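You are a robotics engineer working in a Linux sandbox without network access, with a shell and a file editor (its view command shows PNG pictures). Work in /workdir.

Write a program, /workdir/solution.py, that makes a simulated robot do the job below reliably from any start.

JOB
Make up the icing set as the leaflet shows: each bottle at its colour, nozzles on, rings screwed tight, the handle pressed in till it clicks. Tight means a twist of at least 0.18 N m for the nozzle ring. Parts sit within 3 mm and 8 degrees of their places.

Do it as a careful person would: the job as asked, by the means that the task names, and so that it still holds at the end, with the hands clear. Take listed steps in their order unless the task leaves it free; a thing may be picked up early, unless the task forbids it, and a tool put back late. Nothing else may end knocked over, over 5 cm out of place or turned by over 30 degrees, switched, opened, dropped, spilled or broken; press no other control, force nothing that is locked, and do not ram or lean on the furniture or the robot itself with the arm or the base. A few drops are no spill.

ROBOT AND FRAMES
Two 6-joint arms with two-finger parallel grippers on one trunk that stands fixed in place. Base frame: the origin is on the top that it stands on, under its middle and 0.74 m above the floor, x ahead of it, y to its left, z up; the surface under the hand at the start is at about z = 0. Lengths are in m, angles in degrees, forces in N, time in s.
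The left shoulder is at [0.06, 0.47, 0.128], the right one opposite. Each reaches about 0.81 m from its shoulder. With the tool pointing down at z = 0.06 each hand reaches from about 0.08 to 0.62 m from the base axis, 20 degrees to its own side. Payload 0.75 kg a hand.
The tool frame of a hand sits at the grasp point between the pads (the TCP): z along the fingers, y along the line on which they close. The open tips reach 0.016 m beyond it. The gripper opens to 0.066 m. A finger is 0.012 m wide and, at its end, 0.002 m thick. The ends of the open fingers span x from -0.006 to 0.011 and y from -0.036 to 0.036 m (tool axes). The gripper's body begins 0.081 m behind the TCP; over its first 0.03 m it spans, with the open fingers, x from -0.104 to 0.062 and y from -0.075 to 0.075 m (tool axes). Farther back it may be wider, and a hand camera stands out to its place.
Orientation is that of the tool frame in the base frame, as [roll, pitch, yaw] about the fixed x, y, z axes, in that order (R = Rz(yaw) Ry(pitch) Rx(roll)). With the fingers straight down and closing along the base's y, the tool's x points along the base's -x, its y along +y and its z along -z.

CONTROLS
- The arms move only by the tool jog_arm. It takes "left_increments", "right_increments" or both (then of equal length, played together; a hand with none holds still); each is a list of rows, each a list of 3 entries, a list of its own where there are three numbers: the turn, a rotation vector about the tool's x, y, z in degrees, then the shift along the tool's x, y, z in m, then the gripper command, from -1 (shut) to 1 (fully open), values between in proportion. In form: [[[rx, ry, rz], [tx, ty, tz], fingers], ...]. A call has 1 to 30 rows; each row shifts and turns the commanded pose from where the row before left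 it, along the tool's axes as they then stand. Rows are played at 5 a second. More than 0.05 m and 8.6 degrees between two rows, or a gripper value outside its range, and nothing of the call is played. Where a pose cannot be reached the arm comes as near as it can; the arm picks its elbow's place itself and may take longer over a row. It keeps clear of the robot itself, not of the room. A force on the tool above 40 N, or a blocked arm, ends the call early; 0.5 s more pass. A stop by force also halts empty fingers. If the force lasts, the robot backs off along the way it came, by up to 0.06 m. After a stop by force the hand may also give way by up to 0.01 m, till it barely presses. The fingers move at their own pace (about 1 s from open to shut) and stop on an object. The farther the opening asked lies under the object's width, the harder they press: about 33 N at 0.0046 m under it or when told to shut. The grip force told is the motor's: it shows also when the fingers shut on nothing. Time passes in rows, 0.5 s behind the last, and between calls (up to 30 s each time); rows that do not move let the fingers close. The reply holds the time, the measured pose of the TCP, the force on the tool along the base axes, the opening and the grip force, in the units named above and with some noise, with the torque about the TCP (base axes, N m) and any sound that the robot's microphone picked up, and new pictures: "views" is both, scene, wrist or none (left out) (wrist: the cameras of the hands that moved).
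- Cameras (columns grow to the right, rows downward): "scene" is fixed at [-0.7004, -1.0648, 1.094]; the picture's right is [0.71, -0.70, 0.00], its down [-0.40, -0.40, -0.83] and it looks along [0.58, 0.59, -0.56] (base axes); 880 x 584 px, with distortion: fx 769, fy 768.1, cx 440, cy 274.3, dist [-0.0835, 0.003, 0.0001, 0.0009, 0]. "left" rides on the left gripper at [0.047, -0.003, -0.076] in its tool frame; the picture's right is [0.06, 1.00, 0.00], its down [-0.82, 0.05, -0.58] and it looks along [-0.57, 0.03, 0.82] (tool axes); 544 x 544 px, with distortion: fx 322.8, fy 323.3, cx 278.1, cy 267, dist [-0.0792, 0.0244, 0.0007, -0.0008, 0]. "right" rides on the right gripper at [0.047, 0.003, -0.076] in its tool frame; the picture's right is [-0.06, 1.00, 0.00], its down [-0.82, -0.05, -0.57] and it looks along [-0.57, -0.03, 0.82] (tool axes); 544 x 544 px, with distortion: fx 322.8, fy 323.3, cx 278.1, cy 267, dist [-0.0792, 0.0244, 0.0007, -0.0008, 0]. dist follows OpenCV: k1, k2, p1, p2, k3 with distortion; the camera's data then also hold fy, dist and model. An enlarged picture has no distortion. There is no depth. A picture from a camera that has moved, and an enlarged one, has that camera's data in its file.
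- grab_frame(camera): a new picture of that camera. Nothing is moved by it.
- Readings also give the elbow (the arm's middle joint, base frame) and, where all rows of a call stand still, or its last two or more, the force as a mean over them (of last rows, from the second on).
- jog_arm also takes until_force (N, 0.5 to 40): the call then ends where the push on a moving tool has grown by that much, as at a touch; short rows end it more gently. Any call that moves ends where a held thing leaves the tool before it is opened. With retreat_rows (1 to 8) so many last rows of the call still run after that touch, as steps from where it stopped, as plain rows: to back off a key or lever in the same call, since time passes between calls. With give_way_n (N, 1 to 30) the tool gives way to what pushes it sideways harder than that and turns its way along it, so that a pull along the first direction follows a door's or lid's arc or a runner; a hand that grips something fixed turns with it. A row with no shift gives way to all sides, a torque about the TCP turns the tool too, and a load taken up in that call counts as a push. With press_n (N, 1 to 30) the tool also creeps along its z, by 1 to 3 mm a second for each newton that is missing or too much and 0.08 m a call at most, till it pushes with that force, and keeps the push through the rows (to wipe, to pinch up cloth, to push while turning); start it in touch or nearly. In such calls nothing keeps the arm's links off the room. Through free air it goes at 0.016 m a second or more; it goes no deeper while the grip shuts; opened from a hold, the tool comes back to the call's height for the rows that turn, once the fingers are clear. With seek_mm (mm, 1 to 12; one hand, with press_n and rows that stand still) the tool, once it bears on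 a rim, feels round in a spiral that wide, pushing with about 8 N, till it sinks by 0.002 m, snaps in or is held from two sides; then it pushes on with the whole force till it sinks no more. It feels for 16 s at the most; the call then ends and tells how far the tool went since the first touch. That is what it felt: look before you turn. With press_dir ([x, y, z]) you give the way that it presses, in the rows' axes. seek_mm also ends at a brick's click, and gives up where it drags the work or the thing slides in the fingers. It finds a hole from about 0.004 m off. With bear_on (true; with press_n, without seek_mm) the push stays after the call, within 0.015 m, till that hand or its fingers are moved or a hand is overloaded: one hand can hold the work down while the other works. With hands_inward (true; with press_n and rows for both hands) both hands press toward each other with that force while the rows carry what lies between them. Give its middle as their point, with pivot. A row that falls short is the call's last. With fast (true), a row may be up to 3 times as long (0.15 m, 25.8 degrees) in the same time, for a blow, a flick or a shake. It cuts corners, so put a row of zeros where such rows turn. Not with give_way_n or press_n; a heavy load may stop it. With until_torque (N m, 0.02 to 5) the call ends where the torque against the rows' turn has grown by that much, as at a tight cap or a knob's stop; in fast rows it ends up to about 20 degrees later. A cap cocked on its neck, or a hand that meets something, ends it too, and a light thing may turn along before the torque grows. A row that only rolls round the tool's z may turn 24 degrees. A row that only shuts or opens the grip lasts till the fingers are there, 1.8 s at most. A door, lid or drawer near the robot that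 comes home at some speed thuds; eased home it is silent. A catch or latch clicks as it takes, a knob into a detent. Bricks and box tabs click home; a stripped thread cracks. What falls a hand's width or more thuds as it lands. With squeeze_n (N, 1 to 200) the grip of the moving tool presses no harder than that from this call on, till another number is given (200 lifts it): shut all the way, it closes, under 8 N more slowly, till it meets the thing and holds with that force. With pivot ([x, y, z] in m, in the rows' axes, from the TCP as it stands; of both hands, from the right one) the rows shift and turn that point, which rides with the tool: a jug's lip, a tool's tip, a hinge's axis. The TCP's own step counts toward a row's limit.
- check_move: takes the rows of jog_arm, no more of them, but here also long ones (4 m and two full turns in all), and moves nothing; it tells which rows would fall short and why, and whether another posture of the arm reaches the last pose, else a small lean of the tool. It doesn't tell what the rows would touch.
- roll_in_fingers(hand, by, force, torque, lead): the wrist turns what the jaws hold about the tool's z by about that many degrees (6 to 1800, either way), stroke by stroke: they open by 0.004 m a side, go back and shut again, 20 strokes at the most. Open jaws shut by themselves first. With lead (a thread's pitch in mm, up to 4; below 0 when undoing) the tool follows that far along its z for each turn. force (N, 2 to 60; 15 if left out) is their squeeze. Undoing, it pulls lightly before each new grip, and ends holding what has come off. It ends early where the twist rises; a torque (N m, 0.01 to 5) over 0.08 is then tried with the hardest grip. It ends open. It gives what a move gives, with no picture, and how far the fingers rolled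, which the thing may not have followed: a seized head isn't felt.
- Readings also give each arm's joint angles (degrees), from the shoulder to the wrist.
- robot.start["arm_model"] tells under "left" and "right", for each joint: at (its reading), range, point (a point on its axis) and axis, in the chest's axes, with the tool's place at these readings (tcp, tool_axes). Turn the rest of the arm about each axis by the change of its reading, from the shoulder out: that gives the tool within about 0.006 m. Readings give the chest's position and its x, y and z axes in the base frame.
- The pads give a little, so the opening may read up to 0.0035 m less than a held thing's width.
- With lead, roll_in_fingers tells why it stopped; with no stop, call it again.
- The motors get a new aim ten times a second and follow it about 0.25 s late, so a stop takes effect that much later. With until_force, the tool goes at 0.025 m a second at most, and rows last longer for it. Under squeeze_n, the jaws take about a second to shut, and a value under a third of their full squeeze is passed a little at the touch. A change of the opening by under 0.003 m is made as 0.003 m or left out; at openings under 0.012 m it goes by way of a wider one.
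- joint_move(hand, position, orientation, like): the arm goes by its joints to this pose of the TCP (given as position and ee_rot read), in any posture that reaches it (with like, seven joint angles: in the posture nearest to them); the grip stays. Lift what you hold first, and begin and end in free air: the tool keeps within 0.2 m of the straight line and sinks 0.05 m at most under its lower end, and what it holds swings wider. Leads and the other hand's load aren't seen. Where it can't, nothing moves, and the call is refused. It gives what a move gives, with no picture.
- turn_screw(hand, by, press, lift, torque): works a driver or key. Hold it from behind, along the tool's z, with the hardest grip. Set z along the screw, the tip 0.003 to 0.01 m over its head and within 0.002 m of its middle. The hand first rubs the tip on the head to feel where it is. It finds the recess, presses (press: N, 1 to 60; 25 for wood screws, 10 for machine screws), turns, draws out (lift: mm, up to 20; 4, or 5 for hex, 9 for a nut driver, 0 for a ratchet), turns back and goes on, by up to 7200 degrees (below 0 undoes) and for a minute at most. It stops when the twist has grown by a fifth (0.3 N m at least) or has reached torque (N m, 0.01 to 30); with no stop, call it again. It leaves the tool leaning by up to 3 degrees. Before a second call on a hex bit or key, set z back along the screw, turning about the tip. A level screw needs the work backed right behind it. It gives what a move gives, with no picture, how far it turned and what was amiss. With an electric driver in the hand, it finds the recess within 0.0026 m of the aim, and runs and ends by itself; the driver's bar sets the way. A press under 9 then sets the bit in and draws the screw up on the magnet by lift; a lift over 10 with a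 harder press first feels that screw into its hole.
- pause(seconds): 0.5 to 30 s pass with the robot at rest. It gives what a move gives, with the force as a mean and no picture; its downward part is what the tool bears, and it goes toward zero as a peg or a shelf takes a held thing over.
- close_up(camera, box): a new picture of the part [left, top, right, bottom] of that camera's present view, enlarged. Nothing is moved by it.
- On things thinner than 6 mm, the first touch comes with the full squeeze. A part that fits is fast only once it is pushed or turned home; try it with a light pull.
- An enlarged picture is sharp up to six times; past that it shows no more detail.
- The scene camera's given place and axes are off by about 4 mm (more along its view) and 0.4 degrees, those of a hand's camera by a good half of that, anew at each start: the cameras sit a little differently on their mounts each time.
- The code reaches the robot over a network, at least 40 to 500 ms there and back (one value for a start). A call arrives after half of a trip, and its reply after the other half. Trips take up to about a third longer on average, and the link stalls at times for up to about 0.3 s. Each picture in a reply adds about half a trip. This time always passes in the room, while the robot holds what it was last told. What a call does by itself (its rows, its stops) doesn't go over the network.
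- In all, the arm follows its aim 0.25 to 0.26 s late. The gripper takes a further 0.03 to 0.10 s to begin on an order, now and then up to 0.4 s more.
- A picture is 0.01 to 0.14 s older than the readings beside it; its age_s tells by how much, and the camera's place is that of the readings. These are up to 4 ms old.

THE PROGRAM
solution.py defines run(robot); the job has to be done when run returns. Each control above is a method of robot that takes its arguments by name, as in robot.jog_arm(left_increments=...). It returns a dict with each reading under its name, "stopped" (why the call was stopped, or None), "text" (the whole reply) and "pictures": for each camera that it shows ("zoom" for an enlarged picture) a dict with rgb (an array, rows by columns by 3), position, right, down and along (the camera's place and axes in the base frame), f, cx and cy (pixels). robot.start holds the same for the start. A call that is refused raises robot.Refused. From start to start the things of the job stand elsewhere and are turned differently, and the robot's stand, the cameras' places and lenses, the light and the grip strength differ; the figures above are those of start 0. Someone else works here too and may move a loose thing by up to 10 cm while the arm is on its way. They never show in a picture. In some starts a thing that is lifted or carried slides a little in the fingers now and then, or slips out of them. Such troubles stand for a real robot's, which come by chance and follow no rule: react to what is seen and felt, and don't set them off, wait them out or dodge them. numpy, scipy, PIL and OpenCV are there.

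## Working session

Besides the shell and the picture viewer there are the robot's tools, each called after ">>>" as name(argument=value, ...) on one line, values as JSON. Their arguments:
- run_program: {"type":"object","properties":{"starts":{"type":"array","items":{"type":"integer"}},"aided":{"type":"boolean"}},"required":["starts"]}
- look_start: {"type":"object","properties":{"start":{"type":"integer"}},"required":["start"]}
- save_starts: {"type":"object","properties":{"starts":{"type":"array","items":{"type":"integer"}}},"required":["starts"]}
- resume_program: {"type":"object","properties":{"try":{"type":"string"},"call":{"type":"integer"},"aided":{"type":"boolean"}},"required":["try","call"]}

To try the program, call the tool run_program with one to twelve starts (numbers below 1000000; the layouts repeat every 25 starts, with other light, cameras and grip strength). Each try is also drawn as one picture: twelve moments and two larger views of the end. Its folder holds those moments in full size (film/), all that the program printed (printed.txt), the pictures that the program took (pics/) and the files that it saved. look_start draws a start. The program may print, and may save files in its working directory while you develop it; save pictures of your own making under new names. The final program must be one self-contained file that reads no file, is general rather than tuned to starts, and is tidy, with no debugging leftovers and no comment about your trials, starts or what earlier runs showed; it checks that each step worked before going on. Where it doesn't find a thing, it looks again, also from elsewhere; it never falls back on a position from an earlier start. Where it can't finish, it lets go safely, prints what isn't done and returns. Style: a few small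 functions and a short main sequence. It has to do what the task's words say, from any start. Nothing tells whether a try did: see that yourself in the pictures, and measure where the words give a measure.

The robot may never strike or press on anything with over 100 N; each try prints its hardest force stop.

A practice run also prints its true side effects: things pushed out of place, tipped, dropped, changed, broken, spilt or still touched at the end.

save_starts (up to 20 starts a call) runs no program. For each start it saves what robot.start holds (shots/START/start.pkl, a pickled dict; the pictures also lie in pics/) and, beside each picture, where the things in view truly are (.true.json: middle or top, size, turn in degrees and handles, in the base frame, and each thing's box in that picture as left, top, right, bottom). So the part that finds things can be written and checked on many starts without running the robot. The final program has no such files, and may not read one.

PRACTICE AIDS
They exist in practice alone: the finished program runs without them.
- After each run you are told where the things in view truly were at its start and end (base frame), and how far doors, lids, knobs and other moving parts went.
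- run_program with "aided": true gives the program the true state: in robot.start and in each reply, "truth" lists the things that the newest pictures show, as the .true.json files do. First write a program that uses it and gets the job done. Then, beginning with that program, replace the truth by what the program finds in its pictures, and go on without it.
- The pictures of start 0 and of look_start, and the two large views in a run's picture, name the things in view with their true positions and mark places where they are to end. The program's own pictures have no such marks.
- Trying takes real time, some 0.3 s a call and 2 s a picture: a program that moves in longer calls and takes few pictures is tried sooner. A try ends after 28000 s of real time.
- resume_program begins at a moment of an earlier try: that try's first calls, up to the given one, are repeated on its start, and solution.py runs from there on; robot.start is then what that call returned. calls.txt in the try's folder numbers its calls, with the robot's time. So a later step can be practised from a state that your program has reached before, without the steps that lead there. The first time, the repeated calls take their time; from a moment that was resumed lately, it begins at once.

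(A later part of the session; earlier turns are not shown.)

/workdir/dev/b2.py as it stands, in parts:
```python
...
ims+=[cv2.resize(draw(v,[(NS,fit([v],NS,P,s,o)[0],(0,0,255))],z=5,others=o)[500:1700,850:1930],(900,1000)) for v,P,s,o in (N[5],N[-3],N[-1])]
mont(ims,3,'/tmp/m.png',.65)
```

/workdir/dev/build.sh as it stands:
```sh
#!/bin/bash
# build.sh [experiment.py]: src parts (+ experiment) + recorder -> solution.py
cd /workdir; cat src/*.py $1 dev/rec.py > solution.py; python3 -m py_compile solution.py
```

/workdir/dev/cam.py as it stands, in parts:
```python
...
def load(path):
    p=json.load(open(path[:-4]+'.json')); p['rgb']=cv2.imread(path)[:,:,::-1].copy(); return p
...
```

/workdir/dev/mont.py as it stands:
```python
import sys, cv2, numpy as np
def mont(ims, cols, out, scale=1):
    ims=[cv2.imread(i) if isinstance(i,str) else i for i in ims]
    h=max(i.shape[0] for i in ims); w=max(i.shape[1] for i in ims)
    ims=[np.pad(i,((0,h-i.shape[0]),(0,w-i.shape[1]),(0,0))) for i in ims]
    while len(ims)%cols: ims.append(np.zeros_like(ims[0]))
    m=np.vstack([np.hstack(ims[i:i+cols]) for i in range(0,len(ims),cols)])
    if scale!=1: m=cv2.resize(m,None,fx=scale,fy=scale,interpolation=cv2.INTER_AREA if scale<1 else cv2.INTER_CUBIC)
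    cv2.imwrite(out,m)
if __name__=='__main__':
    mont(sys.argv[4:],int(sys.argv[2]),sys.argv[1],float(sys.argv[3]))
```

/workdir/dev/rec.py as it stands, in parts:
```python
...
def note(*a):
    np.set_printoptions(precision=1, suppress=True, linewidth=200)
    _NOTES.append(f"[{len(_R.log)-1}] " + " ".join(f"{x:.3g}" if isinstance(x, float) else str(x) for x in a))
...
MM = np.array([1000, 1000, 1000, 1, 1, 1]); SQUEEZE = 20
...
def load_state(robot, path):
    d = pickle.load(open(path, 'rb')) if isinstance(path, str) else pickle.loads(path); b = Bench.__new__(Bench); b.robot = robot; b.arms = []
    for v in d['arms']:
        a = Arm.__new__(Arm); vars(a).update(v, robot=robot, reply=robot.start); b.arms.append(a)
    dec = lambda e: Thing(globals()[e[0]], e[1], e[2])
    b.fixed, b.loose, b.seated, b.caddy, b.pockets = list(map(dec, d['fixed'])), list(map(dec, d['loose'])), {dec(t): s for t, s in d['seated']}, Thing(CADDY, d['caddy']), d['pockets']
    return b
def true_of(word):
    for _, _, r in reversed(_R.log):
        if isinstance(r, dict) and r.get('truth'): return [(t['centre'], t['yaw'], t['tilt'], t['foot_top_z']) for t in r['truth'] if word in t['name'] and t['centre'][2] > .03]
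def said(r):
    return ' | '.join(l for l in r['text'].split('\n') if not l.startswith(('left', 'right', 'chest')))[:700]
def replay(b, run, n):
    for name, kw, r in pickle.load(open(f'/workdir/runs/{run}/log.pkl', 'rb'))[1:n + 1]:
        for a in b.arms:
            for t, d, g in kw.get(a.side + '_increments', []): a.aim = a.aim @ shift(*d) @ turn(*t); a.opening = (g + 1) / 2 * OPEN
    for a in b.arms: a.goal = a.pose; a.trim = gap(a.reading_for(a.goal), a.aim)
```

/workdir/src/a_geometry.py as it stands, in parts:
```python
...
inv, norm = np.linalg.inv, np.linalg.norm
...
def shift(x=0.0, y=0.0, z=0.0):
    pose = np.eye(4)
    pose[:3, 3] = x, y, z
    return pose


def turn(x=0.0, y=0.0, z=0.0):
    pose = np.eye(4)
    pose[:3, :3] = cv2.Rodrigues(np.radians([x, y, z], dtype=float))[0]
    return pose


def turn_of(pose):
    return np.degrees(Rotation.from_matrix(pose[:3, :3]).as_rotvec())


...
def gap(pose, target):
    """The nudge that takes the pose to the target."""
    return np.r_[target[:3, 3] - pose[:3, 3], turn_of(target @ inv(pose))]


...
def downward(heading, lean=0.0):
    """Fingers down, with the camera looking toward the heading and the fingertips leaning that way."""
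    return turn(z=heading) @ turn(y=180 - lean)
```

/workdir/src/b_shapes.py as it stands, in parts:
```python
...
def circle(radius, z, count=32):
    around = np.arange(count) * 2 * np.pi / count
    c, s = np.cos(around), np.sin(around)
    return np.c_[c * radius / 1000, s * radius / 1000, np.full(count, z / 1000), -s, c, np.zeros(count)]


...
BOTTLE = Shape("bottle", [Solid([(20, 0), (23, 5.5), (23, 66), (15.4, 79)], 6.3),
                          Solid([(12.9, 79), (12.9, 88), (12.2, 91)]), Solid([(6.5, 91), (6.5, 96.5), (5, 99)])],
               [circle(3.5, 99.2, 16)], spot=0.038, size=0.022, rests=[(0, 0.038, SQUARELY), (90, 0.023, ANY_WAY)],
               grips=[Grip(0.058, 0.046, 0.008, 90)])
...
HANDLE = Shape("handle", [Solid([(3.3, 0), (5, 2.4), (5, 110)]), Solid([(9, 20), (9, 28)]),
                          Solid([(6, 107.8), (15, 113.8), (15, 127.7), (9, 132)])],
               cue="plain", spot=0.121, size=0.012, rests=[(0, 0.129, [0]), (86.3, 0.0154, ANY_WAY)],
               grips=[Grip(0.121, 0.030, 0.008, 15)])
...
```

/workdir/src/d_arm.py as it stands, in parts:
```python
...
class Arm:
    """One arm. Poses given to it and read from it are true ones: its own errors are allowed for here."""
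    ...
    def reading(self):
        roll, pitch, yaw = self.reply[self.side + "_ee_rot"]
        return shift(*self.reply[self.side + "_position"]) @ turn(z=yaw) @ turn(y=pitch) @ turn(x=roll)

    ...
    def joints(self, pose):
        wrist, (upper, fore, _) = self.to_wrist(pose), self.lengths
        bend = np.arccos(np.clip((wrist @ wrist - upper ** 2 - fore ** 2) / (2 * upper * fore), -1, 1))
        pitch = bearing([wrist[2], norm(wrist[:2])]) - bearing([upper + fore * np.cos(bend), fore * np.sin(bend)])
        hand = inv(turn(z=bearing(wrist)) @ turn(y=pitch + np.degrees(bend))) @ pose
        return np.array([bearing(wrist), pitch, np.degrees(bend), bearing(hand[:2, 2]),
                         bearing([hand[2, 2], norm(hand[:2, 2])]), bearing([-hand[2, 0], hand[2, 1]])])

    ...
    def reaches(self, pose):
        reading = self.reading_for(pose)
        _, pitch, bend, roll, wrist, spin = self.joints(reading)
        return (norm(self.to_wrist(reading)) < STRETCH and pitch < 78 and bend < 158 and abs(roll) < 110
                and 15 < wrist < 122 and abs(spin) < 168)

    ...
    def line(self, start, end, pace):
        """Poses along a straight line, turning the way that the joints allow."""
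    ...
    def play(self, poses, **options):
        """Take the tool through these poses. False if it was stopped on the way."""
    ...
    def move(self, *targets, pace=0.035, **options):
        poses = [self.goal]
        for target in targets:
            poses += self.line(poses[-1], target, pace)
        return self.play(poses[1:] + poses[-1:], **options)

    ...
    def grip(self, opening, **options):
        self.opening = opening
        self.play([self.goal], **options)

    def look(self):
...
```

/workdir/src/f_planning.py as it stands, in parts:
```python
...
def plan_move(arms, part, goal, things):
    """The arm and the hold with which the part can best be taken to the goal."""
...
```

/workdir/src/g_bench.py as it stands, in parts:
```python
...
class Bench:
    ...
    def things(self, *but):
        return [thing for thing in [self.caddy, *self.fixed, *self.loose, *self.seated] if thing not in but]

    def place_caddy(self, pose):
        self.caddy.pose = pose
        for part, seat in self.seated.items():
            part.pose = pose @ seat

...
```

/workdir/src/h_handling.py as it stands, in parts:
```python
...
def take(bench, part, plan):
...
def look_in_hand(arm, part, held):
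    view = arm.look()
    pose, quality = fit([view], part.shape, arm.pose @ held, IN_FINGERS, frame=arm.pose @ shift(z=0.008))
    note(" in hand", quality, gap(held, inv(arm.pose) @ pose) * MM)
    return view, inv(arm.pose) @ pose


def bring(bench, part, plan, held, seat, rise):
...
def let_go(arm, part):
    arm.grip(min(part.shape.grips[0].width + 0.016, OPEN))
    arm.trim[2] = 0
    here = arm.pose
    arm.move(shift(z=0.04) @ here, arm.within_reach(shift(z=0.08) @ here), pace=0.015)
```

>>> resume_program(try="014_start6", call=361, aided=true)

```text
start 6: the program ran to its end; ended at 726 s after 62 calls; force stops 0; side effects: none; picture: runs/015_start6/film.png
truly, at the start (base frame, m): icing caddy middle [0.293, -0.003, 0.031], turned -5.0 degrees; pink icing bottle middle [0.315, -0.298, 0.049], turned 78.0 degrees; star nozzle middle [0.071, 0.078, 0.016], turned -117.0 degrees; yellow icing bottle middle [0.357, 0.176, 0.049], turned -100.0 degrees; star nozzle middle [-0.011, 0.129, 0.016], turned 105.0 degrees; blue icing bottle middle [0.372, -0.21, 0.049], turned 169.0 degrees; star nozzle middle [0.173, 0.194, 0.016], turned -144.0 degrees; green icing bottle middle [0.392, 0.317, 0.049], turned 156.0 degrees; star nozzle middle [0.272, 0.243, 0.016], turned 170.0 degrees; nozzle ring middle [0.069, -0.107, 0.009], turned 86.0 degrees; nozzle ring middle [0.253, -0.369, 0.009], turned -47.0 degrees; nozzle ring middle [0.18, -0.155, 0.009], turned -59.0 degrees; nozzle ring middle [0.101, -0.204, 0.009], turned -135.0 degrees; caddy handle middle [0.223, 0.281, 0.012], turned -103.0 degrees; handle block middle [0.23, 0.34, 0.014], turned -90.0 degrees; icing set leaflet middle [0.577, -0.106, 0.133], turned -98.0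 degrees
truly, at the end (base frame, m): icing caddy middle [0.293, -0.003, 0.031], turned -5.0 degrees; pink icing bottle middle [0.247, 0.053, 0.061], turned 85.0 degrees; star nozzle middle [0.342, -0.059, 0.119], turned -61.0 degrees; yellow icing bottle middle [0.35, 0.044, 0.061], turned 175.0 degrees; star nozzle middle [0.247, 0.052, 0.119], turned 161.0 degrees; blue icing bottle middle [0.237, -0.051, 0.061], turned 173.0 degrees; star nozzle middle [0.35, 0.044, 0.119], turned -126.0 degrees; green icing bottle middle [0.341, -0.059, 0.061], turned 85.0 degrees; star nozzle middle [0.237, -0.05, 0.118], turned 19.0 degrees; nozzle ring middle [0.069, -0.107, 0.009], turned 86.0 degrees; nozzle ring middle [0.237, -0.051, 0.099], turned -19.0 degrees; nozzle ring middle [0.18, -0.155, 0.009], turned -59.0 degrees; nozzle ring middle [0.101, -0.204, 0.009], turned -135.0 degrees; caddy handle middle [0.223, 0.281, 0.012], turned -103.0 degrees; handle block middle [0.23, 0.34, 0.014], turned -90.0 degrees; icing set leaflet middle [0.577, -0.106, 0.133], turned -98.0 degrees
real 154 cpu 2
```

```bash
cd /workdir && grep -v "settle\|\] time_s: [0-9.]*$" runs/015_start6/notes.txt | cut -c1-200
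```

```text
[3] grip [ 0.1  0.  -0.  -0.1 -0.2  0. ] [0.05, -0.0, -0.0] 33.7 32 time_s: 662.4
[4]  truth ([0.236, -0.05, 0.099], 8.0, 0, [0.09, 0.108]) ([0.293, -0.003, 0.031], -5.0) ([0.236, -0.05, 0.061], 175.0, 0)
[7] turn 3 [-0.2  0.1 -0.  -0.1 -0.1 -0.3] [0.04, 0.02, 0.02] 33.7 31.8 time_s: 666.7
[8]  truth ([0.237, -0.05, 0.099], 5.0, 0, [0.09, 0.108]) ([0.293, -0.003, 0.031], -5.0) ([0.237, -0.05, 0.061], 174.0, 0)
[11] turn 6 [-0.3  0.2 -0.  -0.1 -0.2 -0.4] [0.06, 0.09, 0.05] 33.7 32.1 time_s: 671.0
[12]  truth ([0.237, -0.05, 0.099], 2.0, 0, [0.09, 0.108]) ([0.293, -0.003, 0.031], -5.0) ([0.237, -0.05, 0.061], 174.0, 0)
[15] turn 9 [-0.4  0.3 -0.  -0.1 -0.1 -0.3] [0.02, 0.06, -0.02] 33.7 32 time_s: 675.3
[16]  truth ([0.237, -0.05, 0.099], -1.0, 0, [0.09, 0.108]) ([0.293, -0.003, 0.031], -5.0) ([0.237, -0.05, 0.061], 173.0, 0)
[19] turn 12 [-0.3  0.3 -0.  -0.1 -0.1 -0.5] [0.03, 0.04, 0.03] 33.7 31.7 time_s: 679.6
[20]  truth ([0.237, -0.05, 0.099], -4.0, 0, [0.09, 0.108]) ([0.293, -0.003, 0.031], -5.0) ([0.237, -0.05, 0.061], 177.0, 0)
[23] turn 15 [-0.5  0.5 -0.2 -0.  -0.1 -0.1] [0.0, -0.03, -0.02] 33.7 31.8 time_s: 683.9
[24]  truth ([0.237, -0.05, 0.099], -7.0, 0, [0.09, 0.108]) ([0.293, -0.003, 0.031], -5.0) ([0.237, -0.05, 0.061], 173.0, 0)
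[27] turn 18 [-0.5  0.6 -0.2 -0.  -0.2 -0.8] [0.16, 0.16, 0.14] 33.7 31.6 time_s: 688.2
[28]  truth ([0.237, -0.05, 0.099], -10.0, 0, [0.09, 0.108]) ([0.293, -0.003, 0.031], -5.0) ([0.237, -0.05, 0.061], 173.0, 0)
[31] turn 21 [-0.5  0.6 -0.2  0.  -0.1 -1.2] [0.21, 0.17, 0.18] 33.7 32.4 time_s: 692.5
[32]  truth ([0.237, -0.05, 0.099], -12.0, 0, [0.09, 0.108]) ([0.293, -0.003, 0.031], -5.0) ([0.237, -0.05, 0.061], 173.0, 0)
[35] turn 24 [-0.5  0.7 -0.2  0.  -0.  -1.8] [0.32, 0.32, 0.26] 33.7 32.1 time_s: 696.8
[36]  truth ([0.237, -0.05, 0.099], -14.0, 0, [0.09, 0.108]) ([0.293, -0.003, 0.031], -5.0) ([0.237, -0.05, 0.061], 173.0, 0)
[39] turn 27 [-0.5  0.7 -0.2 -0.  -0.1 -2.3] [0.44, 0.35, 0.33] 33.7 31.9 time_s: 701.2
[40]  truth ([0.237, -0.05, 0.099], -16.0, 0, [0.09, 0.108]) ([0.293, -0.003, 0.031], -5.0) ([0.237, -0.05, 0.061], 173.0, 0)
[43] turn 30 [-0.6  0.7 -0.2 -0.  -0.1 -2.5] [0.49, 0.41, 0.39] 33.7 31.4 time_s: 705.4
[44]  truth ([0.237, -0.05, 0.099], -17.0, 0, [0.09, 0.108]) ([0.293, -0.003, 0.031], -5.0) ([0.237, -0.05, 0.061], 172.0, 0)
[47]  truth ([0.237, -0.051, 0.099], -17.0, 0, [0.09, 0.108]) ([0.293, -0.003, 0.031], -5.0) ([0.237, -0.051, 0.061], 173.0, 0)
[50] grip [ 0.3  0.5 -0.1 -0.  -0.2 -0.2] [0.0, -0.01, -0.02] 34 32.1 time_s: 713.5
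[51]  truth ([0.237, -0.05, 0.099], -16.0, 0, [0.09, 0.108]) ([0.293, -0.003, 0.031], -5.0) ([0.237, -0.05, 0.061], 174.0, 0)
[54] turn 3 [ 0.2  0.6 -0.1  0.  -0.1 -1.8] [0.32, 0.33, 0.26] 34 32 time_s: 717.8
[55]  truth ([0.237, -0.05, 0.099], -18.0, 0, [0.09, 0.108]) ([0.293, -0.003, 0.031], -5.0) ([0.237, -0.05, 0.061], 173.0, 0)
[58] turn 6 [ 0.1  0.6 -0.1  0.  -0.1 -3.2] [0.57, 0.49, 0.48] 34 31.7 time_s: 722.0
[59]  truth ([0.237, -0.05, 0.099], -19.0, 0, [0.09, 0.108]) ([0.293, -0.003, 0.031], -5.0) ([0.237, -0.05, 0.061], 173.0, 0)
[62]  truth ([0.237, -0.051, 0.099], -19.0, 0, [0.09, 0.108]) ([0.293, -0.003, 0.031], -5.0) ([0.237, -0.051, 0.061], 173.0, 0)
```

```bash
cd /workdir && cat > dev/x_3.py <<'E'
def run(robot):
    b = load_state(robot, '/workdir/runs/012_start6/state265.pkl'); replay(b, '014_start6', 96); arm = b.arms[1]
    tq = lambda: -float(np.dot(arm.reply[arm.side + '_torque'], arm.reading[:3, 2]))
    g0 = arm.goal
    def rep(w): note(w, gap(g0, arm.pose) * MM, tq(), arm.width * 1000, arm.reply[arm.side + '_gripper_force'], said(arm.reply))
    def tr(): arm.look(); note(' truth', true_of('ring')[0], true_of('caddy')[0][:2], true_of('blue')[0][:3])
    arm.grip(0, squeeze_n=200); rep('grip')
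    arm.play([g0 @ turn(z=-8 * i) for i in range(1, 4)]); rep('back')
    arm.play([arm.goal @ turn(z=8 * i) for i in range(1, 12)], until_torque=.08); rep('until'); tr()
    for i in range(12):
        arm.move(arm.goal @ turn(z=3)); rep('turn %d' % (3 * i + 3))
        if i % 2: tr()
        if norm(gap(arm.pose, g0)[:2]) > .004: break
    note(list(arm.reply))
    arm.grip(.046); arm.move(g0); tr()
E
dev/build.sh dev/x_3.py
```

```text
(no output)
```

>>> resume_program(try="014_start6", call=361, aided=true)

```text
start 6: the program ran to its end; ended at 683 s after 22 calls; force stops 0; side effects: none; picture: runs/016_start6/film.png
truly, at the start (base frame, m): icing caddy middle [0.293, -0.003, 0.031], turned -5.0 degrees; pink icing bottle middle [0.315, -0.298, 0.049], turned 78.0 degrees; star nozzle middle [0.071, 0.078, 0.016], turned -117.0 degrees; yellow icing bottle middle [0.357, 0.176, 0.049], turned -100.0 degrees; star nozzle middle [-0.011, 0.129, 0.016], turned 105.0 degrees; blue icing bottle middle [0.372, -0.21, 0.049], turned 169.0 degrees; star nozzle middle [0.173, 0.194, 0.016], turned -144.0 degrees; green icing bottle middle [0.392, 0.317, 0.049], turned 156.0 degrees; star nozzle middle [0.272, 0.243, 0.016], turned 170.0 degrees; nozzle ring middle [0.069, -0.107, 0.009], turned 86.0 degrees; nozzle ring middle [0.253, -0.369, 0.009], turned -47.0 degrees; nozzle ring middle [0.18, -0.155, 0.009], turned -59.0 degrees; nozzle ring middle [0.101, -0.204, 0.009], turned -135.0 degrees; caddy handle middle [0.223, 0.281, 0.012], turned -103.0 degrees; handle block middle [0.23, 0.34, 0.014], turned -90.0 degrees; icing set leaflet middle [0.577, -0.106, 0.133], turned -98.0 degrees
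truly, at the end (base frame, m): icing caddy middle [0.293, -0.003, 0.031], turned -5.0 degrees; pink icing bottle middle [0.247, 0.053, 0.061], turned 85.0 degrees; star nozzle middle [0.342, -0.059, 0.119], turned -61.0 degrees; yellow icing bottle middle [0.35, 0.043, 0.061], turned 175.0 degrees; blue icing bottle middle [0.237, -0.051, 0.061], turned 173.0 degrees; star nozzle middle [0.35, 0.044, 0.119], turned -126.0 degrees; green icing bottle middle [0.341, -0.059, 0.061], turned 85.0 degrees; star nozzle middle [0.237, -0.05, 0.118], turned 22.0 degrees; nozzle ring middle [0.069, -0.107, 0.009], turned 86.0 degrees; nozzle ring middle [0.237, -0.051, 0.099], turned -22.0 degrees; nozzle ring middle [0.18, -0.155, 0.009], turned -59.0 degrees; nozzle ring middle [0.101, -0.204, 0.009], turned -135.0 degrees; caddy handle middle [0.223, 0.281, 0.012], turned -103.0 degrees; handle block middle [0.23, 0.34, 0.014], turned -90.0 degrees; icing set leaflet middle [0.577, -0.106, 0.133], turned -98.0 degrees
real 59 cpu 1
```

```bash
cd /workdir && grep -v "settle\|\] time_s: [0-9.]*$" runs/016_start6/notes.txt | cut -c1-300
```

```text
[1] grip [-0.1 -0.   0.   0.1  0.2 -0. ] 0.0476 33.7 32.2 time_s: 659.8
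[2] back [ 0.3 -0.3  0.2 -0.   0.  23.5] -0.0182 33.7 31.3 time_s: 661.2
[3] until [  0.4  -1.2   0.1   0.3   0.  -17.7] -0.0487 33.7 32 time_s: 664.3 | stopped in row 6 (right hand): the torque grew by the amount asked; the commanded pose is now the measured one
[4]  truth ([0.237, -0.051, 0.099], -10.0, 0, [0.09, 0.108]) ([0.293, -0.003, 0.031], -5.0) ([0.237, -0.051, 0.061], 174.0, 0)
[5] turn 3 [  0.3  -1.2   0.1   0.3   0.1 -19. ] 0.182 33.7 32.2 time_s: 666.0
[6] turn 6 [  0.3  -1.2   0.1   0.3  -0.  -21.4] 0.301 33.7 31.9 time_s: 667.2
[7]  truth ([0.237, -0.051, 0.099], -14.0, 0, [0.09, 0.108]) ([0.293, -0.003, 0.031], -5.0) ([0.237, -0.051, 0.061], 172.0, 0)
[8] turn 9 [  0.2  -1.1   0.1   0.2  -0.1 -23.8] 0.351 33.7 31.8 time_s: 668.9
[9] turn 12 [  0.1  -1.1   0.1   0.2  -0.1 -26.1] 0.459 33.7 32.1 time_s: 670.1
[10]  truth ([0.237, -0.051, 0.099], -17.0, 0, [0.09, 0.108]) ([0.293, -0.003, 0.031], -5.0) ([0.237, -0.051, 0.061], 172.0, 0)
[11] turn 15 [  0.1  -1.1   0.1   0.2  -0.3 -29.2] 0.54 34 32.2 time_s: 671.8
[12] turn 18 [  0.1  -1.1   0.1   0.2  -0.2 -31.4] 0.638 34 31.7 time_s: 673.0
[13]  truth ([0.237, -0.051, 0.099], -20.0, 0, [0.09, 0.108]) ([0.293, -0.003, 0.031], -5.0) ([0.237, -0.051, 0.061], 172.0, 0)
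[14] turn 21 [  0.2  -1.2   0.1   0.2  -0.2 -34.1] 0.649 34 32.1 time_s: 674.7
[15] turn 24 [  1.1  -1.5   0.1   0.3  -0.1 -37.9] 0.599 34.3 32.4 time_s: 675.9
[16]  truth ([0.237, -0.051, 0.099], -22.0, 0, [0.09, 0.108]) ([0.293, -0.003, 0.031], -5.0) ([0.237, -0.051, 0.061], 172.0, 0)
[17] turn 27 [  2.   -1.6   0.2   0.3  -0.2 -41.3] 0.469 34.3 32 time_s: 677.5
[18] turn 30 [  3.3  -2.5   0.1   0.2  -0.2 -46.5] 0.198 34.3 32.1 time_s: 678.8
[19]  truth ([0.237, -0.051, 0.099], -22.0, 0, [0.09, 0.108]) ([0.293, -0.003, 0.031], -5.0) ([0.237, -0.051, 0.061], 173.0, 0)
[19] ['stopped', 'text', 'time_s', 'left_position', 'left_ee_rot', 'left_wrist_force', 'left_torque', 'left_width', 'left_gripper_force', 'left_joint angles', 'left_elbow', 'right_position', 'right_ee_rot', 'right_wrist_force', 'right_torque', 'right_width', 'right_gripper_force', 'right_joint angle
[22]  truth ([0.237, -0.051, 0.099], -22.0, 0, [0.09, 0.108]) ([0.293, -0.003, 0.031], -5.0) ([0.237, -0.051, 0.061], 173.0, 0)
```

```bash
cd /workdir
cat > dev/x_4.py <<'E'
def run(robot):
    global SQUEEZE; SQUEEZE = 200
    b = load_state(robot, '/workdir/runs/012_start6/state265.pkl')
    for t in b.seated: b.seated[t] = shift(z=.004 if t.shape is BOTTLE else .006) @ b.seated[t]
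    b.place_caddy(b.caddy.pose)
    seat = shift(z=.042)
    part = [t for t in b.loose if t.shape is HANDLE][0]
    plan = plan_move(b.arms, part, b.caddy.pose @ seat, b.things(part)); arm = plan.arm; note(plan.merit, plan.lean)
    held = take(b, part, plan)
    look_in_hand(arm, part, held); note(' truth', true_of('caddy handle'))
    tool, held = bring(b, part, plan, held, seat, .022)
    rep = lambda w: note(w, gap(arm.pose, tool) * MM, arm.reply[arm.side + '_wrist_force'], arm.width * 1000, said(arm.reply))
    for dz in (.026, .016, .008, .002, -.002, -.006, -.010, -.014, -.018, -.022, -.026):
        free = arm.move(shift(z=dz) @ tool, pace=0.005); rep(' down %g' % dz); r = arm.reply; look_in_hand(arm, part, held); note(' truth', true_of('caddy handle'))
        if 'click' in r['text']: note({k: v for k, v in r.items() if k[:4] not in ('left', 'righ', 'text', 'trut', 'pict', 'ches')})
        if not free: break
    arm.move(tool)
    let_go(arm, part); arm.look(); note(' truth', true_of('caddy handle'))
E
dev/build.sh dev/x_4.py
```

```text
(no output)
```

>>> resume_program(try="012_start6", call=265, aided=true)

```text
start 6: the program ran to its end; ended at 535 s after 48 calls; force stops 0; side effects: none; picture: runs/017_start6/film.png
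truly, at the start (base frame, m): icing caddy middle [0.293, -0.003, 0.031], turned -5.0 degrees; pink icing bottle middle [0.315, -0.298, 0.049], turned 78.0 degrees; star nozzle middle [0.071, 0.078, 0.016], turned -117.0 degrees; yellow icing bottle middle [0.357, 0.176, 0.049], turned -100.0 degrees; star nozzle middle [-0.011, 0.129, 0.016], turned 105.0 degrees; blue icing bottle middle [0.372, -0.21, 0.049], turned 169.0 degrees; star nozzle middle [0.173, 0.194, 0.016], turned -144.0 degrees; green icing bottle middle [0.392, 0.317, 0.049], turned 156.0 degrees; star nozzle middle [0.272, 0.243, 0.016], turned 170.0 degrees; nozzle ring middle [0.069, -0.107, 0.009], turned 86.0 degrees; nozzle ring middle [0.253, -0.369, 0.009], turned -47.0 degrees; nozzle ring middle [0.18, -0.155, 0.009], turned -59.0 degrees; nozzle ring middle [0.101, -0.204, 0.009], turned -135.0 degrees; caddy handle middle [0.223, 0.281, 0.012], turned -103.0 degrees; handle block middle [0.23, 0.34, 0.014], turned -90.0 degrees; icing set leaflet middle [0.577, -0.106, 0.133], turned -98.0 degrees
truly, at the end (base frame, m): icing caddy middle [0.293, -0.003, 0.031], turned -5.0 degrees; pink icing bottle middle [0.247, 0.052, 0.061], turned 85.0 degrees; star nozzle middle [0.342, -0.059, 0.119], turned -61.0 degrees; yellow icing bottle middle [0.35, 0.044, 0.061], turned 175.0 degrees; star nozzle middle [0.247, 0.052, 0.119], turned 161.0 degrees; blue icing bottle middle [0.237, -0.051, 0.061], turned 175.0 degrees; star nozzle middle [0.35, 0.044, 0.119], turned -126.0 degrees; green icing bottle middle [0.341, -0.059, 0.061], turned 85.0 degrees; star nozzle middle [0.237, -0.052, 0.119], turned 11.0 degrees; nozzle ring middle [0.069, -0.107, 0.009], turned 86.0 degrees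; nozzle ring middle [0.253, -0.369, 0.009], turned -47.0 degrees; nozzle ring middle [0.18, -0.155, 0.009], turned -59.0 degrees; caddy handle middle [0.223, 0.281, 0.012], turned -103.0 degrees
real 47 cpu 3
```

```bash
cd /workdir && cat runs/017_start6/notes.txt | cut -c1-300
```

```text
[0] 0.00589 50
[0]   travel 0.03 [21.3 37.3 20.9]
[3]  take handle left 50 0.887 [-0.5 -1.5  0.5 -0.1 -0.3  0.1]
[6]    settle [ -5.   -1.9 -53.5] [ 0.4  0.4 -0.1]
[7]    settle [ -5.   -1.9 -53.5] [ 0.4  0.4 -0.1]
[8]    settle [ -0.4  -1.7 -52.1] [-0.   0.4  0.3]
[9]    settle [  0.3  -1.  -50.9] [-0.4  0.1 -0.1]
[10]    settle [ -0.4  -1.4 -50.6] [-0.5 -0.3 -0.1]
[12]  width 0 24.2 [  0.    1.8 -51.4   0.4  -0.2   0. ]
[14]  in hand 0.257 [ 0.   0.5 -0.2 -0.1  0.1  0.1]
[14]  truth []
[14]   travel 0.0203 [21.3 15.7 18.3]
[16]  in hand 0.333 [ 0.8 -1.5 -1.4  0.5  0.9  0.1]
[16]  caddy 0 0 [ 0.  0.  0.  0. -0.  0.]
[17]    settle [ -3.5  -5.4 -90.7] [0.7 0.7 0.6]
[18]    settle [ -3.1   1.5 -62.9] [ 0.3  0.3 -0.2]
[19]    settle [ -0.2   1.6 -61.1] [ 0.2 -0.1  0.1]
[20]    settle [  0.6  -0.  -60.5] [-0.2 -0.  -0.1]
[21]    settle [  0.7  -0.9 -59.1] [-0.4 -0.  -0.1]
[23]  down 0.026 [  1.9   1.4 -83.1  -0.1  -0.    0.4] [-0.2, -3.5, 1.9] 0 time_s: 510.6
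[24]  in hand 0.384 [-1.2  1.1  0.9 -0.3 -0.5  0.4]
[24]  truth []
[25]  down 0.016 [  1.8   0.5 -77.4   0.2  -0.1   0.3] [-1.3, -0.8, 4.0] 0 time_s: 512.5
[26]  in hand 0.417 [-1.1  1.7  0.6 -0.5 -0.6  0.2]
[26]  truth []
[27]  down 0.008 [  1.6   0.5 -70.    0.3  -0.    0.3] [-0.5, -1.1, 4.9] 0 time_s: 514.4
[28]  in hand 0.342 [-1.1  1.  -0.1 -0.3 -0.2  0.1]
[28]  truth []
[29]  down 0.002 [  1.1   0.4 -64.8   0.4   0.1   0.2] [-1.3, -1.2, 4.8] 0 time_s: 516.3
[30]  in hand 0.318 [ 3.4 -0.2 -1.9  0.1  1.5  0.2]
[30]  truth []
[31]  down -0.002 [  0.6   0.2 -60.2   0.4   0.2   0.2] [-1.1, -0.4, 5.6] 0 time_s: 518.0
[32]  in hand 0.299 [ 1.  -0.3 -0.7  0.1  0.6  0.2]
[32]  truth []
[33]  down -0.006 [  0.3   0.5 -56.2   0.4   0.2   0.2] [0.5, -1.1, 4.9] 0 time_s: 519.7
[34]  in hand 0.266 [-0.9 -0.1  0.3  0.1 -0.3  0. ]
[34]  truth []
[35]  down -0.01 [  0.1   0.5 -52.7   0.4   0.2   0. ] [-1.3, -1.4, 4.8] 0 time_s: 521.5
[36]  in hand 0.326 [ 2.2 -0.7 -0.8  0.2  1.  -0.1]
[36]  truth []
[37]  down -0.014 [  0.1   0.6 -48.6   0.4  -0.1   0.6] [-0.9, -0.7, 3.7] 0 time_s: 523.1
[38]  in hand 0.333 [ 0.9 -1.4 -0.5  0.4  0.4 -0.3]
[38]  truth []
[39]  down -0.018 [  0.1   0.5 -44.1   0.2  -0.1   0.5] [0.4, 2.0, 4.3] 0 time_s: 524.8
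[40]  in hand 0.331 [-0.2 -0.7  0.4  0.2 -0.2 -0.3]
[40]  truth []
[41]  down -0.022 [ -0.5   0.1 -40.9   0.1  -0.1   0.3] [-1.1, 0.1, 4.0] 0 time_s: 526.5
[42]  in hand 0.345 [-0.9 -0.8  0.6  0.3 -0.5  0.1]
[42]  truth []
[43]  down -0.026 [ -1.    0.4 -36.1   0.2   0.1   0.2] [-0.4, -0.1, 5.3] 0 time_s: 528.3
[44]  in hand 0.336 [-2.8 -0.9  1.2  0.3 -1.2  0.1]
[44]  truth []
[48]  truth []
```

```bash
cd /workdir && cat > /tmp/t.py <<'E'
exec(open('/workdir/dev/off.py').read())
L=pickle.load(open('runs/017_start6/log.pkl','rb')); st=pickle.load(open('runs/012_start6/state265.pkl','rb'))
a=Arm.__new__(Arm); vars(a).update(st['arms'][0]); aim=a.aim
print(aim[:3,3]*1000, L[0][2]['left_position'])
for i,(n,kw,r) in enumerate(L[1:9],1):
    if n=='jog_arm':
        for t,d,g in kw['left_increments']:
            aim=aim@shift(*d)@turn(*t)
            if i<7: print('   ',aim[:3,3]*1000,a.joints(aim))
        print(i,len(kw['left_increments']),aim[:3,3]*1000,r['left_position'],r['left_joint angles'],[l for l in r['text'].split('\n') if not l.startswith(('left_','right_','chest'))])
E
python3 /tmp/t.py
```

```text
[285.2 469.2 299.9] [0.2881, 0.4712, 0.2961]
    [285.2 469.2 299.9] [ -0.7 -13.9  89.5   0.6 102.    1. ]
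    [281.5 463.5 294.8] [ -3.3 -14.9  91.3   1.9 101.2   4.3]
    [277.8 457.8 289.7] [ -6.  -15.8  93.    3.1 100.3   7.5]
    [274.  452.1 284.6] [ -8.8 -16.7  94.7   4.4  99.5  10.6]
    [270.3 446.3 279.6] [-11.7 -17.6  96.4   5.6  98.6  13.6]
    [266.5 440.6 274.5] [-14.6 -18.5  98.1   6.9  97.7  16.6]
    [262.8 434.8 269.4] [-17.7 -19.4  99.7   8.1  96.8  19.4]
    [258.9 429.  264.3] [-20.8 -20.2 101.4   9.4  95.9  22.2]
    [255.1 423.2 259.2] [-24.  -21.  103.1  10.6  95.   24.9]
    [251.2 417.4 254.1] [-27.3 -21.8 104.7  11.9  94.1  27.5]
    [247.3 411.6 249. ] [-30.6 -22.6 106.3  13.1  93.2  30.1]
    [243.4 405.8 243.9] [-34.  -23.3 107.9  14.4  92.2  32.6]
    [239.5 400.  238.8] [-37.5 -24.  109.5  15.6  91.3  35. ]
    [235.5 394.3 233.7] [-41.  -24.6 111.1  16.9  90.4  37.4]
    [231.5 388.5 228.6] [-44.5 -25.2 112.7  18.1  89.5  39.8]
    [227.4 382.7 223.5] [-48.  -25.8 114.2  19.3  88.6  42.1]
    [223.4 377.  218.4] [-51.5 -26.3 115.7  20.5  87.7  44.5]
    [219.2 371.3 213.3] [-55.1 -26.7 117.3  21.8  86.7  46.8]
    [215.1 365.6 208.1] [-58.5 -27.1 118.7  23.   85.8  49.1]
    [210.4 359.3 202.3] [-62.4 -27.5 120.4  24.4  84.7  51.8]
    [205.8 353.  196.6] [-66.2 -27.8 122.   25.8  83.5  54.6]
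    [201.1 346.7 190.8] [-70.  -28.1 123.7  27.2  82.3  57.4]
    [196.3 340.5 185. ] [-73.5 -28.3 125.3  28.5  81.   60.3]
    [191.6 334.4 179.2] [-77.  -28.4 126.9  29.9  79.6  63.3]
    [186.9 328.2 173.4] [-80.3 -28.5 128.4  31.2  78.1  66.6]
    [182.2 322.2 167.6] [-83.5 -28.6 130.   32.6  76.6  69.8]
    [177.4 316.1 161.8] [-86.4 -28.6 131.5  33.9  74.9  73.3]
    [172.7 310.2 156. ] [-89.1 -28.6 133.1  35.3  73.   76.9]
    [168.  304.2 150.2] [-91.6 -28.6 134.6  36.6  71.   80.8]
    [163.3 298.4 144.4] [-93.9 -28.5 136.2  38.1  68.9  84.6]
1 30 [163.3 298.4 144.4] [0.1665, 0.2987, 0.1459] [93.0, -39.9, 0.0, 147.2, -38.4, 68.7, -84.8] ['time_s: 479.6', "left joints allow a turn about the tool's z of: [90.0, -260.0]"]
    [158.6 292.5 138.6] [-95.9 -28.5 137.6  39.4  66.5  88.8]
    [158.2 293.2 113.6] [-96.6 -25.7 141.6  41.9  62.   83. ]
    [157.7 294.   88.7] [-96.5 -22.1 145.1  44.5  56.7  77.7]
    [157.3 294.9  63.8] [-95.6 -17.6 148.   47.5  50.7  72.6]
    [157.3 294.9  63.8] [-95.6 -17.6 148.   47.5  50.7  72.6]
2 5 [157.3 294.9  63.8] [0.1613, 0.2942, 0.0748] [95.3, -31.3, 0.0, 158.5, -47.5, 52.6, -74.4] ['time_s: 481.4', "left hand out of reach, approached as far as the arm can: row 4 (row 4: the arm would meet the robot's body; short by 0.009 m and 0.0 degrees)", "left joints allow a turn about the tool's z of: [0.0, -250.0]"]
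    [157.3 294.9  63.8] [-95.6 -17.6 148.   47.5  50.7  72.6]
4 1 [157.3 294.9  63.8] [0.1618, 0.2946, 0.0738] [94.9, -31.0, 0.0, 158.5, -47.4, 52.4, -74.7] ['time_s: 483.4', "left joints allow a turn about the tool's z of: [0.0, -250.0]"]
    [156.1 293.9  49.2] [-96.2 -13.6 149.3  50.9  47.7  66.7]
    [156.1 293.9  49.2] [-96.2 -13.6 149.3  50.9  47.7  66.7]
5 2 [156.1 293.9  49.2] [0.1617, 0.2946, 0.0732] [94.9, -30.8, 0.0, 158.5, -47.4, 52.3, -74.4] ['time_s: 484.4', "left hand out of reach, approached as far as the arm can: row 1 (row 1: the arm would meet the robot's body; short by 0.014 m and 0.0 degrees)", "left joints allow a turn about the tool's z of: [0.0, -250.0]"]
    [155.8 294.5  39. ] [-96.5 -10.8 150.4  53.7  45.6  62.3]
    [155.5 295.2  28.8] [-96.4  -7.9 151.2  56.6  43.4  58.1]
    [155.2 295.8  18.6] [-96.1  -4.9 152.   59.6  41.1  54.2]
    [155.2 295.8  18.6] [-96.1  -4.9 152.   59.6  41.1  54.2]
6 4 [155.2 295.8  18.6] [0.1617, 0.2946, 0.0732] [94.9, -30.8, 0.0, 158.5, -47.4, 52.3, -74.4] ['time_s: 485.4', "left hand out of reach, approached as far as the arm can: row 1 (row 1: the arm would meet the robot's body; short by 0.01 m and 0.0 degrees)", "left joints allow a turn about the tool's z of: [0.0, -250.0]"]
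7 2 [150.2 294.   -9.4] [0.1617, 0.2946, 0.0732] [94.9, -30.8, 0.0, 158.5, -47.4, 52.3, -74.4] ['time_s: 486.4', "left hand out of reach, approached as far as the arm can: row 1 (row 1: the arm would meet the robot's body; short by 0.028 m and 1.0 degrees)", "left joints allow a turn about the tool's z of: [0.0, -250.0]"]
8 2 [145.2 292.1  -9.4] [0.1571, 0.2946, 0.0717] [96.6, -30.2, 0.0, 158.5, -47.0, 52.9, -73.6] ['time_s: 487.6', "left joints allow a turn about the tool's z of: [0.0, -250.0]"]
```

```bash
cd /workdir && cat > dev/x_5.py <<'E'
def run(robot):
    b = Bench(robot); rng = np.random.default_rng(robot.start['left_joint angles'][0].__hash__() % 1000); out = []
    b.arms[1].move(b.arms[1].rest); b.arms[0].move(b.arms[0].rest)
    while len(out) < 700:
        a = b.arms[len(out) % 2]
        r, az = rng.uniform(.1, .5), rng.uniform(-115, 30) * a.sign
        p = shift(a.shoulder[0] + r * np.cos(np.radians(az)), a.shoulder[1] + r * np.sin(np.radians(az)), rng.choice([.02, .06, .12, .2, .3])) @ downward(rng.uniform(0, 360), rng.choice([0, 10, -10, 20, -20, 30, -30, -45, 45]))
        if not a.reaches(p) or (a.joints(p)[2] < 125 and norm(p[:2, 3]) > .2): continue
        rows, cur = [], a.aim
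        for q in a.line(a.aim, shift(z=.3 - p[2, 3]) @ p, .05)[::-2][::-1] + [p]:
            row = inv(cur) @ q; cur = q; rows.append([turn_of(row).tolist(), row[:3, 3].tolist(), 1])
        try: rep = robot._r.check_move(**{a.side + '_increments': rows})
        except robot.Refused as e: note(e); continue
        out.append((a.side, p, a.joints(p), len(rows), rep['text']))
    note({k: v for k, v in rep.items()})
    pickle.dump(out, open('probe.pkl', 'wb'))
E
dev/build.sh dev/x_5.py
```

```text
(no output)
```

>>> run_program(starts=[6,0], aided=true)

```text
start 6: the program ran to its end; ended at 217 s after 702 calls; force stops 0; side effects: none; picture: runs/018_start6/film.png
truly, at the start (base frame, m): icing caddy middle [0.293, -0.003, 0.031], turned -5.0 degrees; pink icing bottle middle [0.315, -0.298, 0.049], turned 78.0 degrees; star nozzle middle [0.071, 0.078, 0.016], turned -117.0 degrees; yellow icing bottle middle [0.357, 0.176, 0.049], turned -100.0 degrees; star nozzle middle [-0.011, 0.129, 0.016], turned 105.0 degrees; blue icing bottle middle [0.372, -0.21, 0.049], turned 169.0 degrees; star nozzle middle [0.173, 0.194, 0.016], turned -144.0 degrees; green icing bottle middle [0.392, 0.317, 0.049], turned 156.0 degrees; star nozzle middle [0.272, 0.243, 0.016], turned 170.0 degrees; nozzle ring middle [0.069, -0.107, 0.009], turned 86.0 degrees; nozzle ring middle [0.253, -0.369, 0.009], turned -47.0 degrees; nozzle ring middle [0.18, -0.155, 0.009], turned -59.0 degrees; nozzle ring middle [0.101, -0.204, 0.009], turned -135.0 degrees; caddy handle middle [0.223, 0.281, 0.012], turned -103.0 degrees; handle block middle [0.23, 0.34, 0.014], turned -90.0 degrees; icing set leaflet middle [0.577, -0.106, 0.133], turned -98.0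 degrees
truly, at the end (base frame, m): icing caddy middle [0.293, -0.003, 0.031], turned -5.0 degrees; pink icing bottle middle [0.315, -0.298, 0.049], turned 78.0 degrees; star nozzle middle [0.071, 0.078, 0.016], turned -117.0 degrees; yellow icing bottle middle [0.357, 0.176, 0.049], turned -100.0 degrees; star nozzle middle [-0.011, 0.129, 0.016], turned 105.0 degrees; blue icing bottle middle [0.372, -0.21, 0.049], turned 169.0 degrees; star nozzle middle [0.173, 0.194, 0.016], turned -144.0 degrees; green icing bottle middle [0.392, 0.317, 0.049], turned 156.0 degrees; star nozzle middle [0.272, 0.243, 0.016], turned 170.0 degrees; nozzle ring middle [0.069, -0.107, 0.009], turned 86.0 degrees; nozzle ring middle [0.253, -0.369, 0.009], turned -47.0 degrees; nozzle ring middle [0.18, -0.155, 0.009], turned -59.0 degrees; caddy handle middle [0.223, 0.281, 0.012], turned -103.0 degrees; handle block middle [0.23, 0.34, 0.014], turned -90.0 degrees
real 167 cpu 9

start 0: the program ran to its end; ended at 117 s after 702 calls; force stops 0; side effects: none; picture: runs/018_start0/film.png
truly, at the start (base frame, m): icing caddy middle [0.335, -0.05, 0.031], turned -13.0 degrees; pink icing bottle middle [0.443, -0.365, 0.049], turned -24.0 degrees; star nozzle middle [0.117, 0.038, 0.016], turned -155.0 degrees; yellow icing bottle middle [0.401, 0.175, 0.049], turned 19.0 degrees; star nozzle middle [0.082, 0.082, 0.016], turned -176.0 degrees; blue icing bottle middle [0.451, -0.266, 0.049], turned 81.0 degrees; star nozzle middle [0.324, 0.129, 0.016], turned -48.0 degrees; green icing bottle middle [0.409, 0.294, 0.049], turned 37.0 degrees; star nozzle middle [0.303, 0.21, 0.016], turned 64.0 degrees; nozzle ring middle [0.162, -0.119, 0.009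], turned 58.0 degrees; nozzle ring middle [0.232, -0.288, 0.009], turned -106.0 degrees; nozzle ring middle [0.366, -0.209, 0.009], turned -74.0 degrees; nozzle ring middle [0.183, -0.219, 0.009], turned 116.0 degrees; caddy handle middle [0.125, 0.255, 0.012], turned 32.0 degrees; handle block middle [0.139, 0.215, 0.014], turned -99.0 degrees; icing set leaflet middle [0.614, 0.016, 0.133], turned -94.0 degrees
truly, at the end (base frame, m): icing caddy middle [0.335, -0.05, 0.031], turned -13.0 degrees; pink icing bottle middle [0.443, -0.365, 0.049], turned -24.0 degrees; star nozzle middle [0.117, 0.038, 0.016], turned -155.0 degrees; yellow icing bottle middle [0.401, 0.175, 0.049], turned 19.0 degrees; star nozzle middle [0.082, 0.082, 0.016], turned -176.0 degrees; blue icing bottle middle [0.451, -0.266, 0.049], turned 81.0 degrees; star nozzle middle [0.324, 0.129, 0.016], turned -48.0 degrees; green icing bottle middle [0.409, 0.294, 0.049], turned 37.0 degrees; star nozzle middle [0.303, 0.21, 0.016], turned 64.0 degrees; nozzle ring middle [0.162, -0.119, 0.009], turned 58.0 degrees; nozzle ring middle [0.232, -0.288, 0.009], turned -106.0 degrees; nozzle ring middle [0.366, -0.209, 0.009], turned -74.0 degrees; nozzle ring middle [0.183, -0.219, 0.009], turned 116.0 degrees; caddy handle middle [0.125, 0.255, 0.012], turned 32.0 degrees; handle block middle [0.139, 0.215, 0.014], turned -99.0 degrees
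real 117 cpu 8
```

```bash
cd /workdir && cat runs/018_start6/notes.txt | cut -c1-600 | tail -3; cat > /tmp/t.py <<'E'
exec(open('/workdir/dev/off.py').read())
import re, collections
O=sum([pickle.load(open(f'runs/018_start{s}/probe.pkl','rb')) for s in (0,6)],[])
C=collections.Counter(re.sub(r'[-\d.]+','#',o[4])[:260] for o in O)
for k,v in C.most_common(8): print(v,k)
img=np.full((700,1500,3),255,np.uint8)
for side,p,j,n,t in O:
    bad='short by' in t; c=(0,0,255) if bad else (0,150,0)
    near=norm(p[:2,3])<.22
    if not near:
        cv2.circle(img,(int(50+(j[2]-120)*10),int(650-j[4]*5)),3,c,-1)
        cv2.circle(img,(int(500+(j[2]-120)*10),int(350-j[1]*5)),3,c,-1)
    cv2.circle(img,(int(1450-abs(p[1,3])*800),int(600-p[0,3]*800)),3,c,-1)
for b in range(120,161,10):
    for x in (50,500): cv2.putText(img,str(b),(x+(b-120)*10-15,690),0,.5,0)
cv2.imwrite('/tmp/m.png',img)
E
python3 /tmp/t.py
```

```text
[2] {'stopped': None, 'text': 'right hand would fall short: row 6, 7, 8, 9, 10 (row 6: joint 5 at its end (1 is at the shoulder); short by 0.02 m and 3.0 degrees; another posture of the arm reaches the last pose)', 'right hand would fall short': 'row 6, 7, 8, 9, 10 (row 6: joint 5 at its end (1 is at the shoulder); short by 0.02 m and 3.0 degrees; another posture of the arm reaches the last pose)', 'truth': [{'name': 'icing caddy', 'centre': [0.293, -0.003, 0.031], 'size': [0.196, 0.196, 0.062], 'yaw': -5.0, 'tilt': 0, 'foot_top_z': [0.0, 0.062]}, {'name': 'pink icing bottle', 'centre': [0.315
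958 every row is in reach
73 right hand would fall short: row # (row #: the arm would meet the robot's body; short by # m and # degrees; no clear posture reaches the last pose from here)
66 left hand would fall short: row # (row #: the arm would meet the robot's body; short by # m and # degrees; no clear posture reaches the last pose from here; it does with the tool turned by [#, #, #] degrees about the base axes)
59 left hand would fall short: row # (row #: the arm would meet the robot's body; short by # m and # degrees; no clear posture reaches the last pose from here)
48 right hand would fall short: row # (row #: the arm would meet the robot's body; short by # m and # degrees; no clear posture reaches the last pose from here; it does with the tool turned by [#, #, #] degrees about the base axes)
14 right hand would fall short: row # (row #: joint # at its end (# is at the shoulder); short by # m and # degrees; another posture of the arm reaches the last pose)
13 left hand would fall short: row #, # (row #: the arm would meet the robot's body; short by # m and # degrees; no clear posture reaches the last pose from here)
13 left hand would fall short: row # (row #: joint # at its end (# is at the shoulder); short by # m and # degrees; another posture of the arm reaches the last pose)
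```

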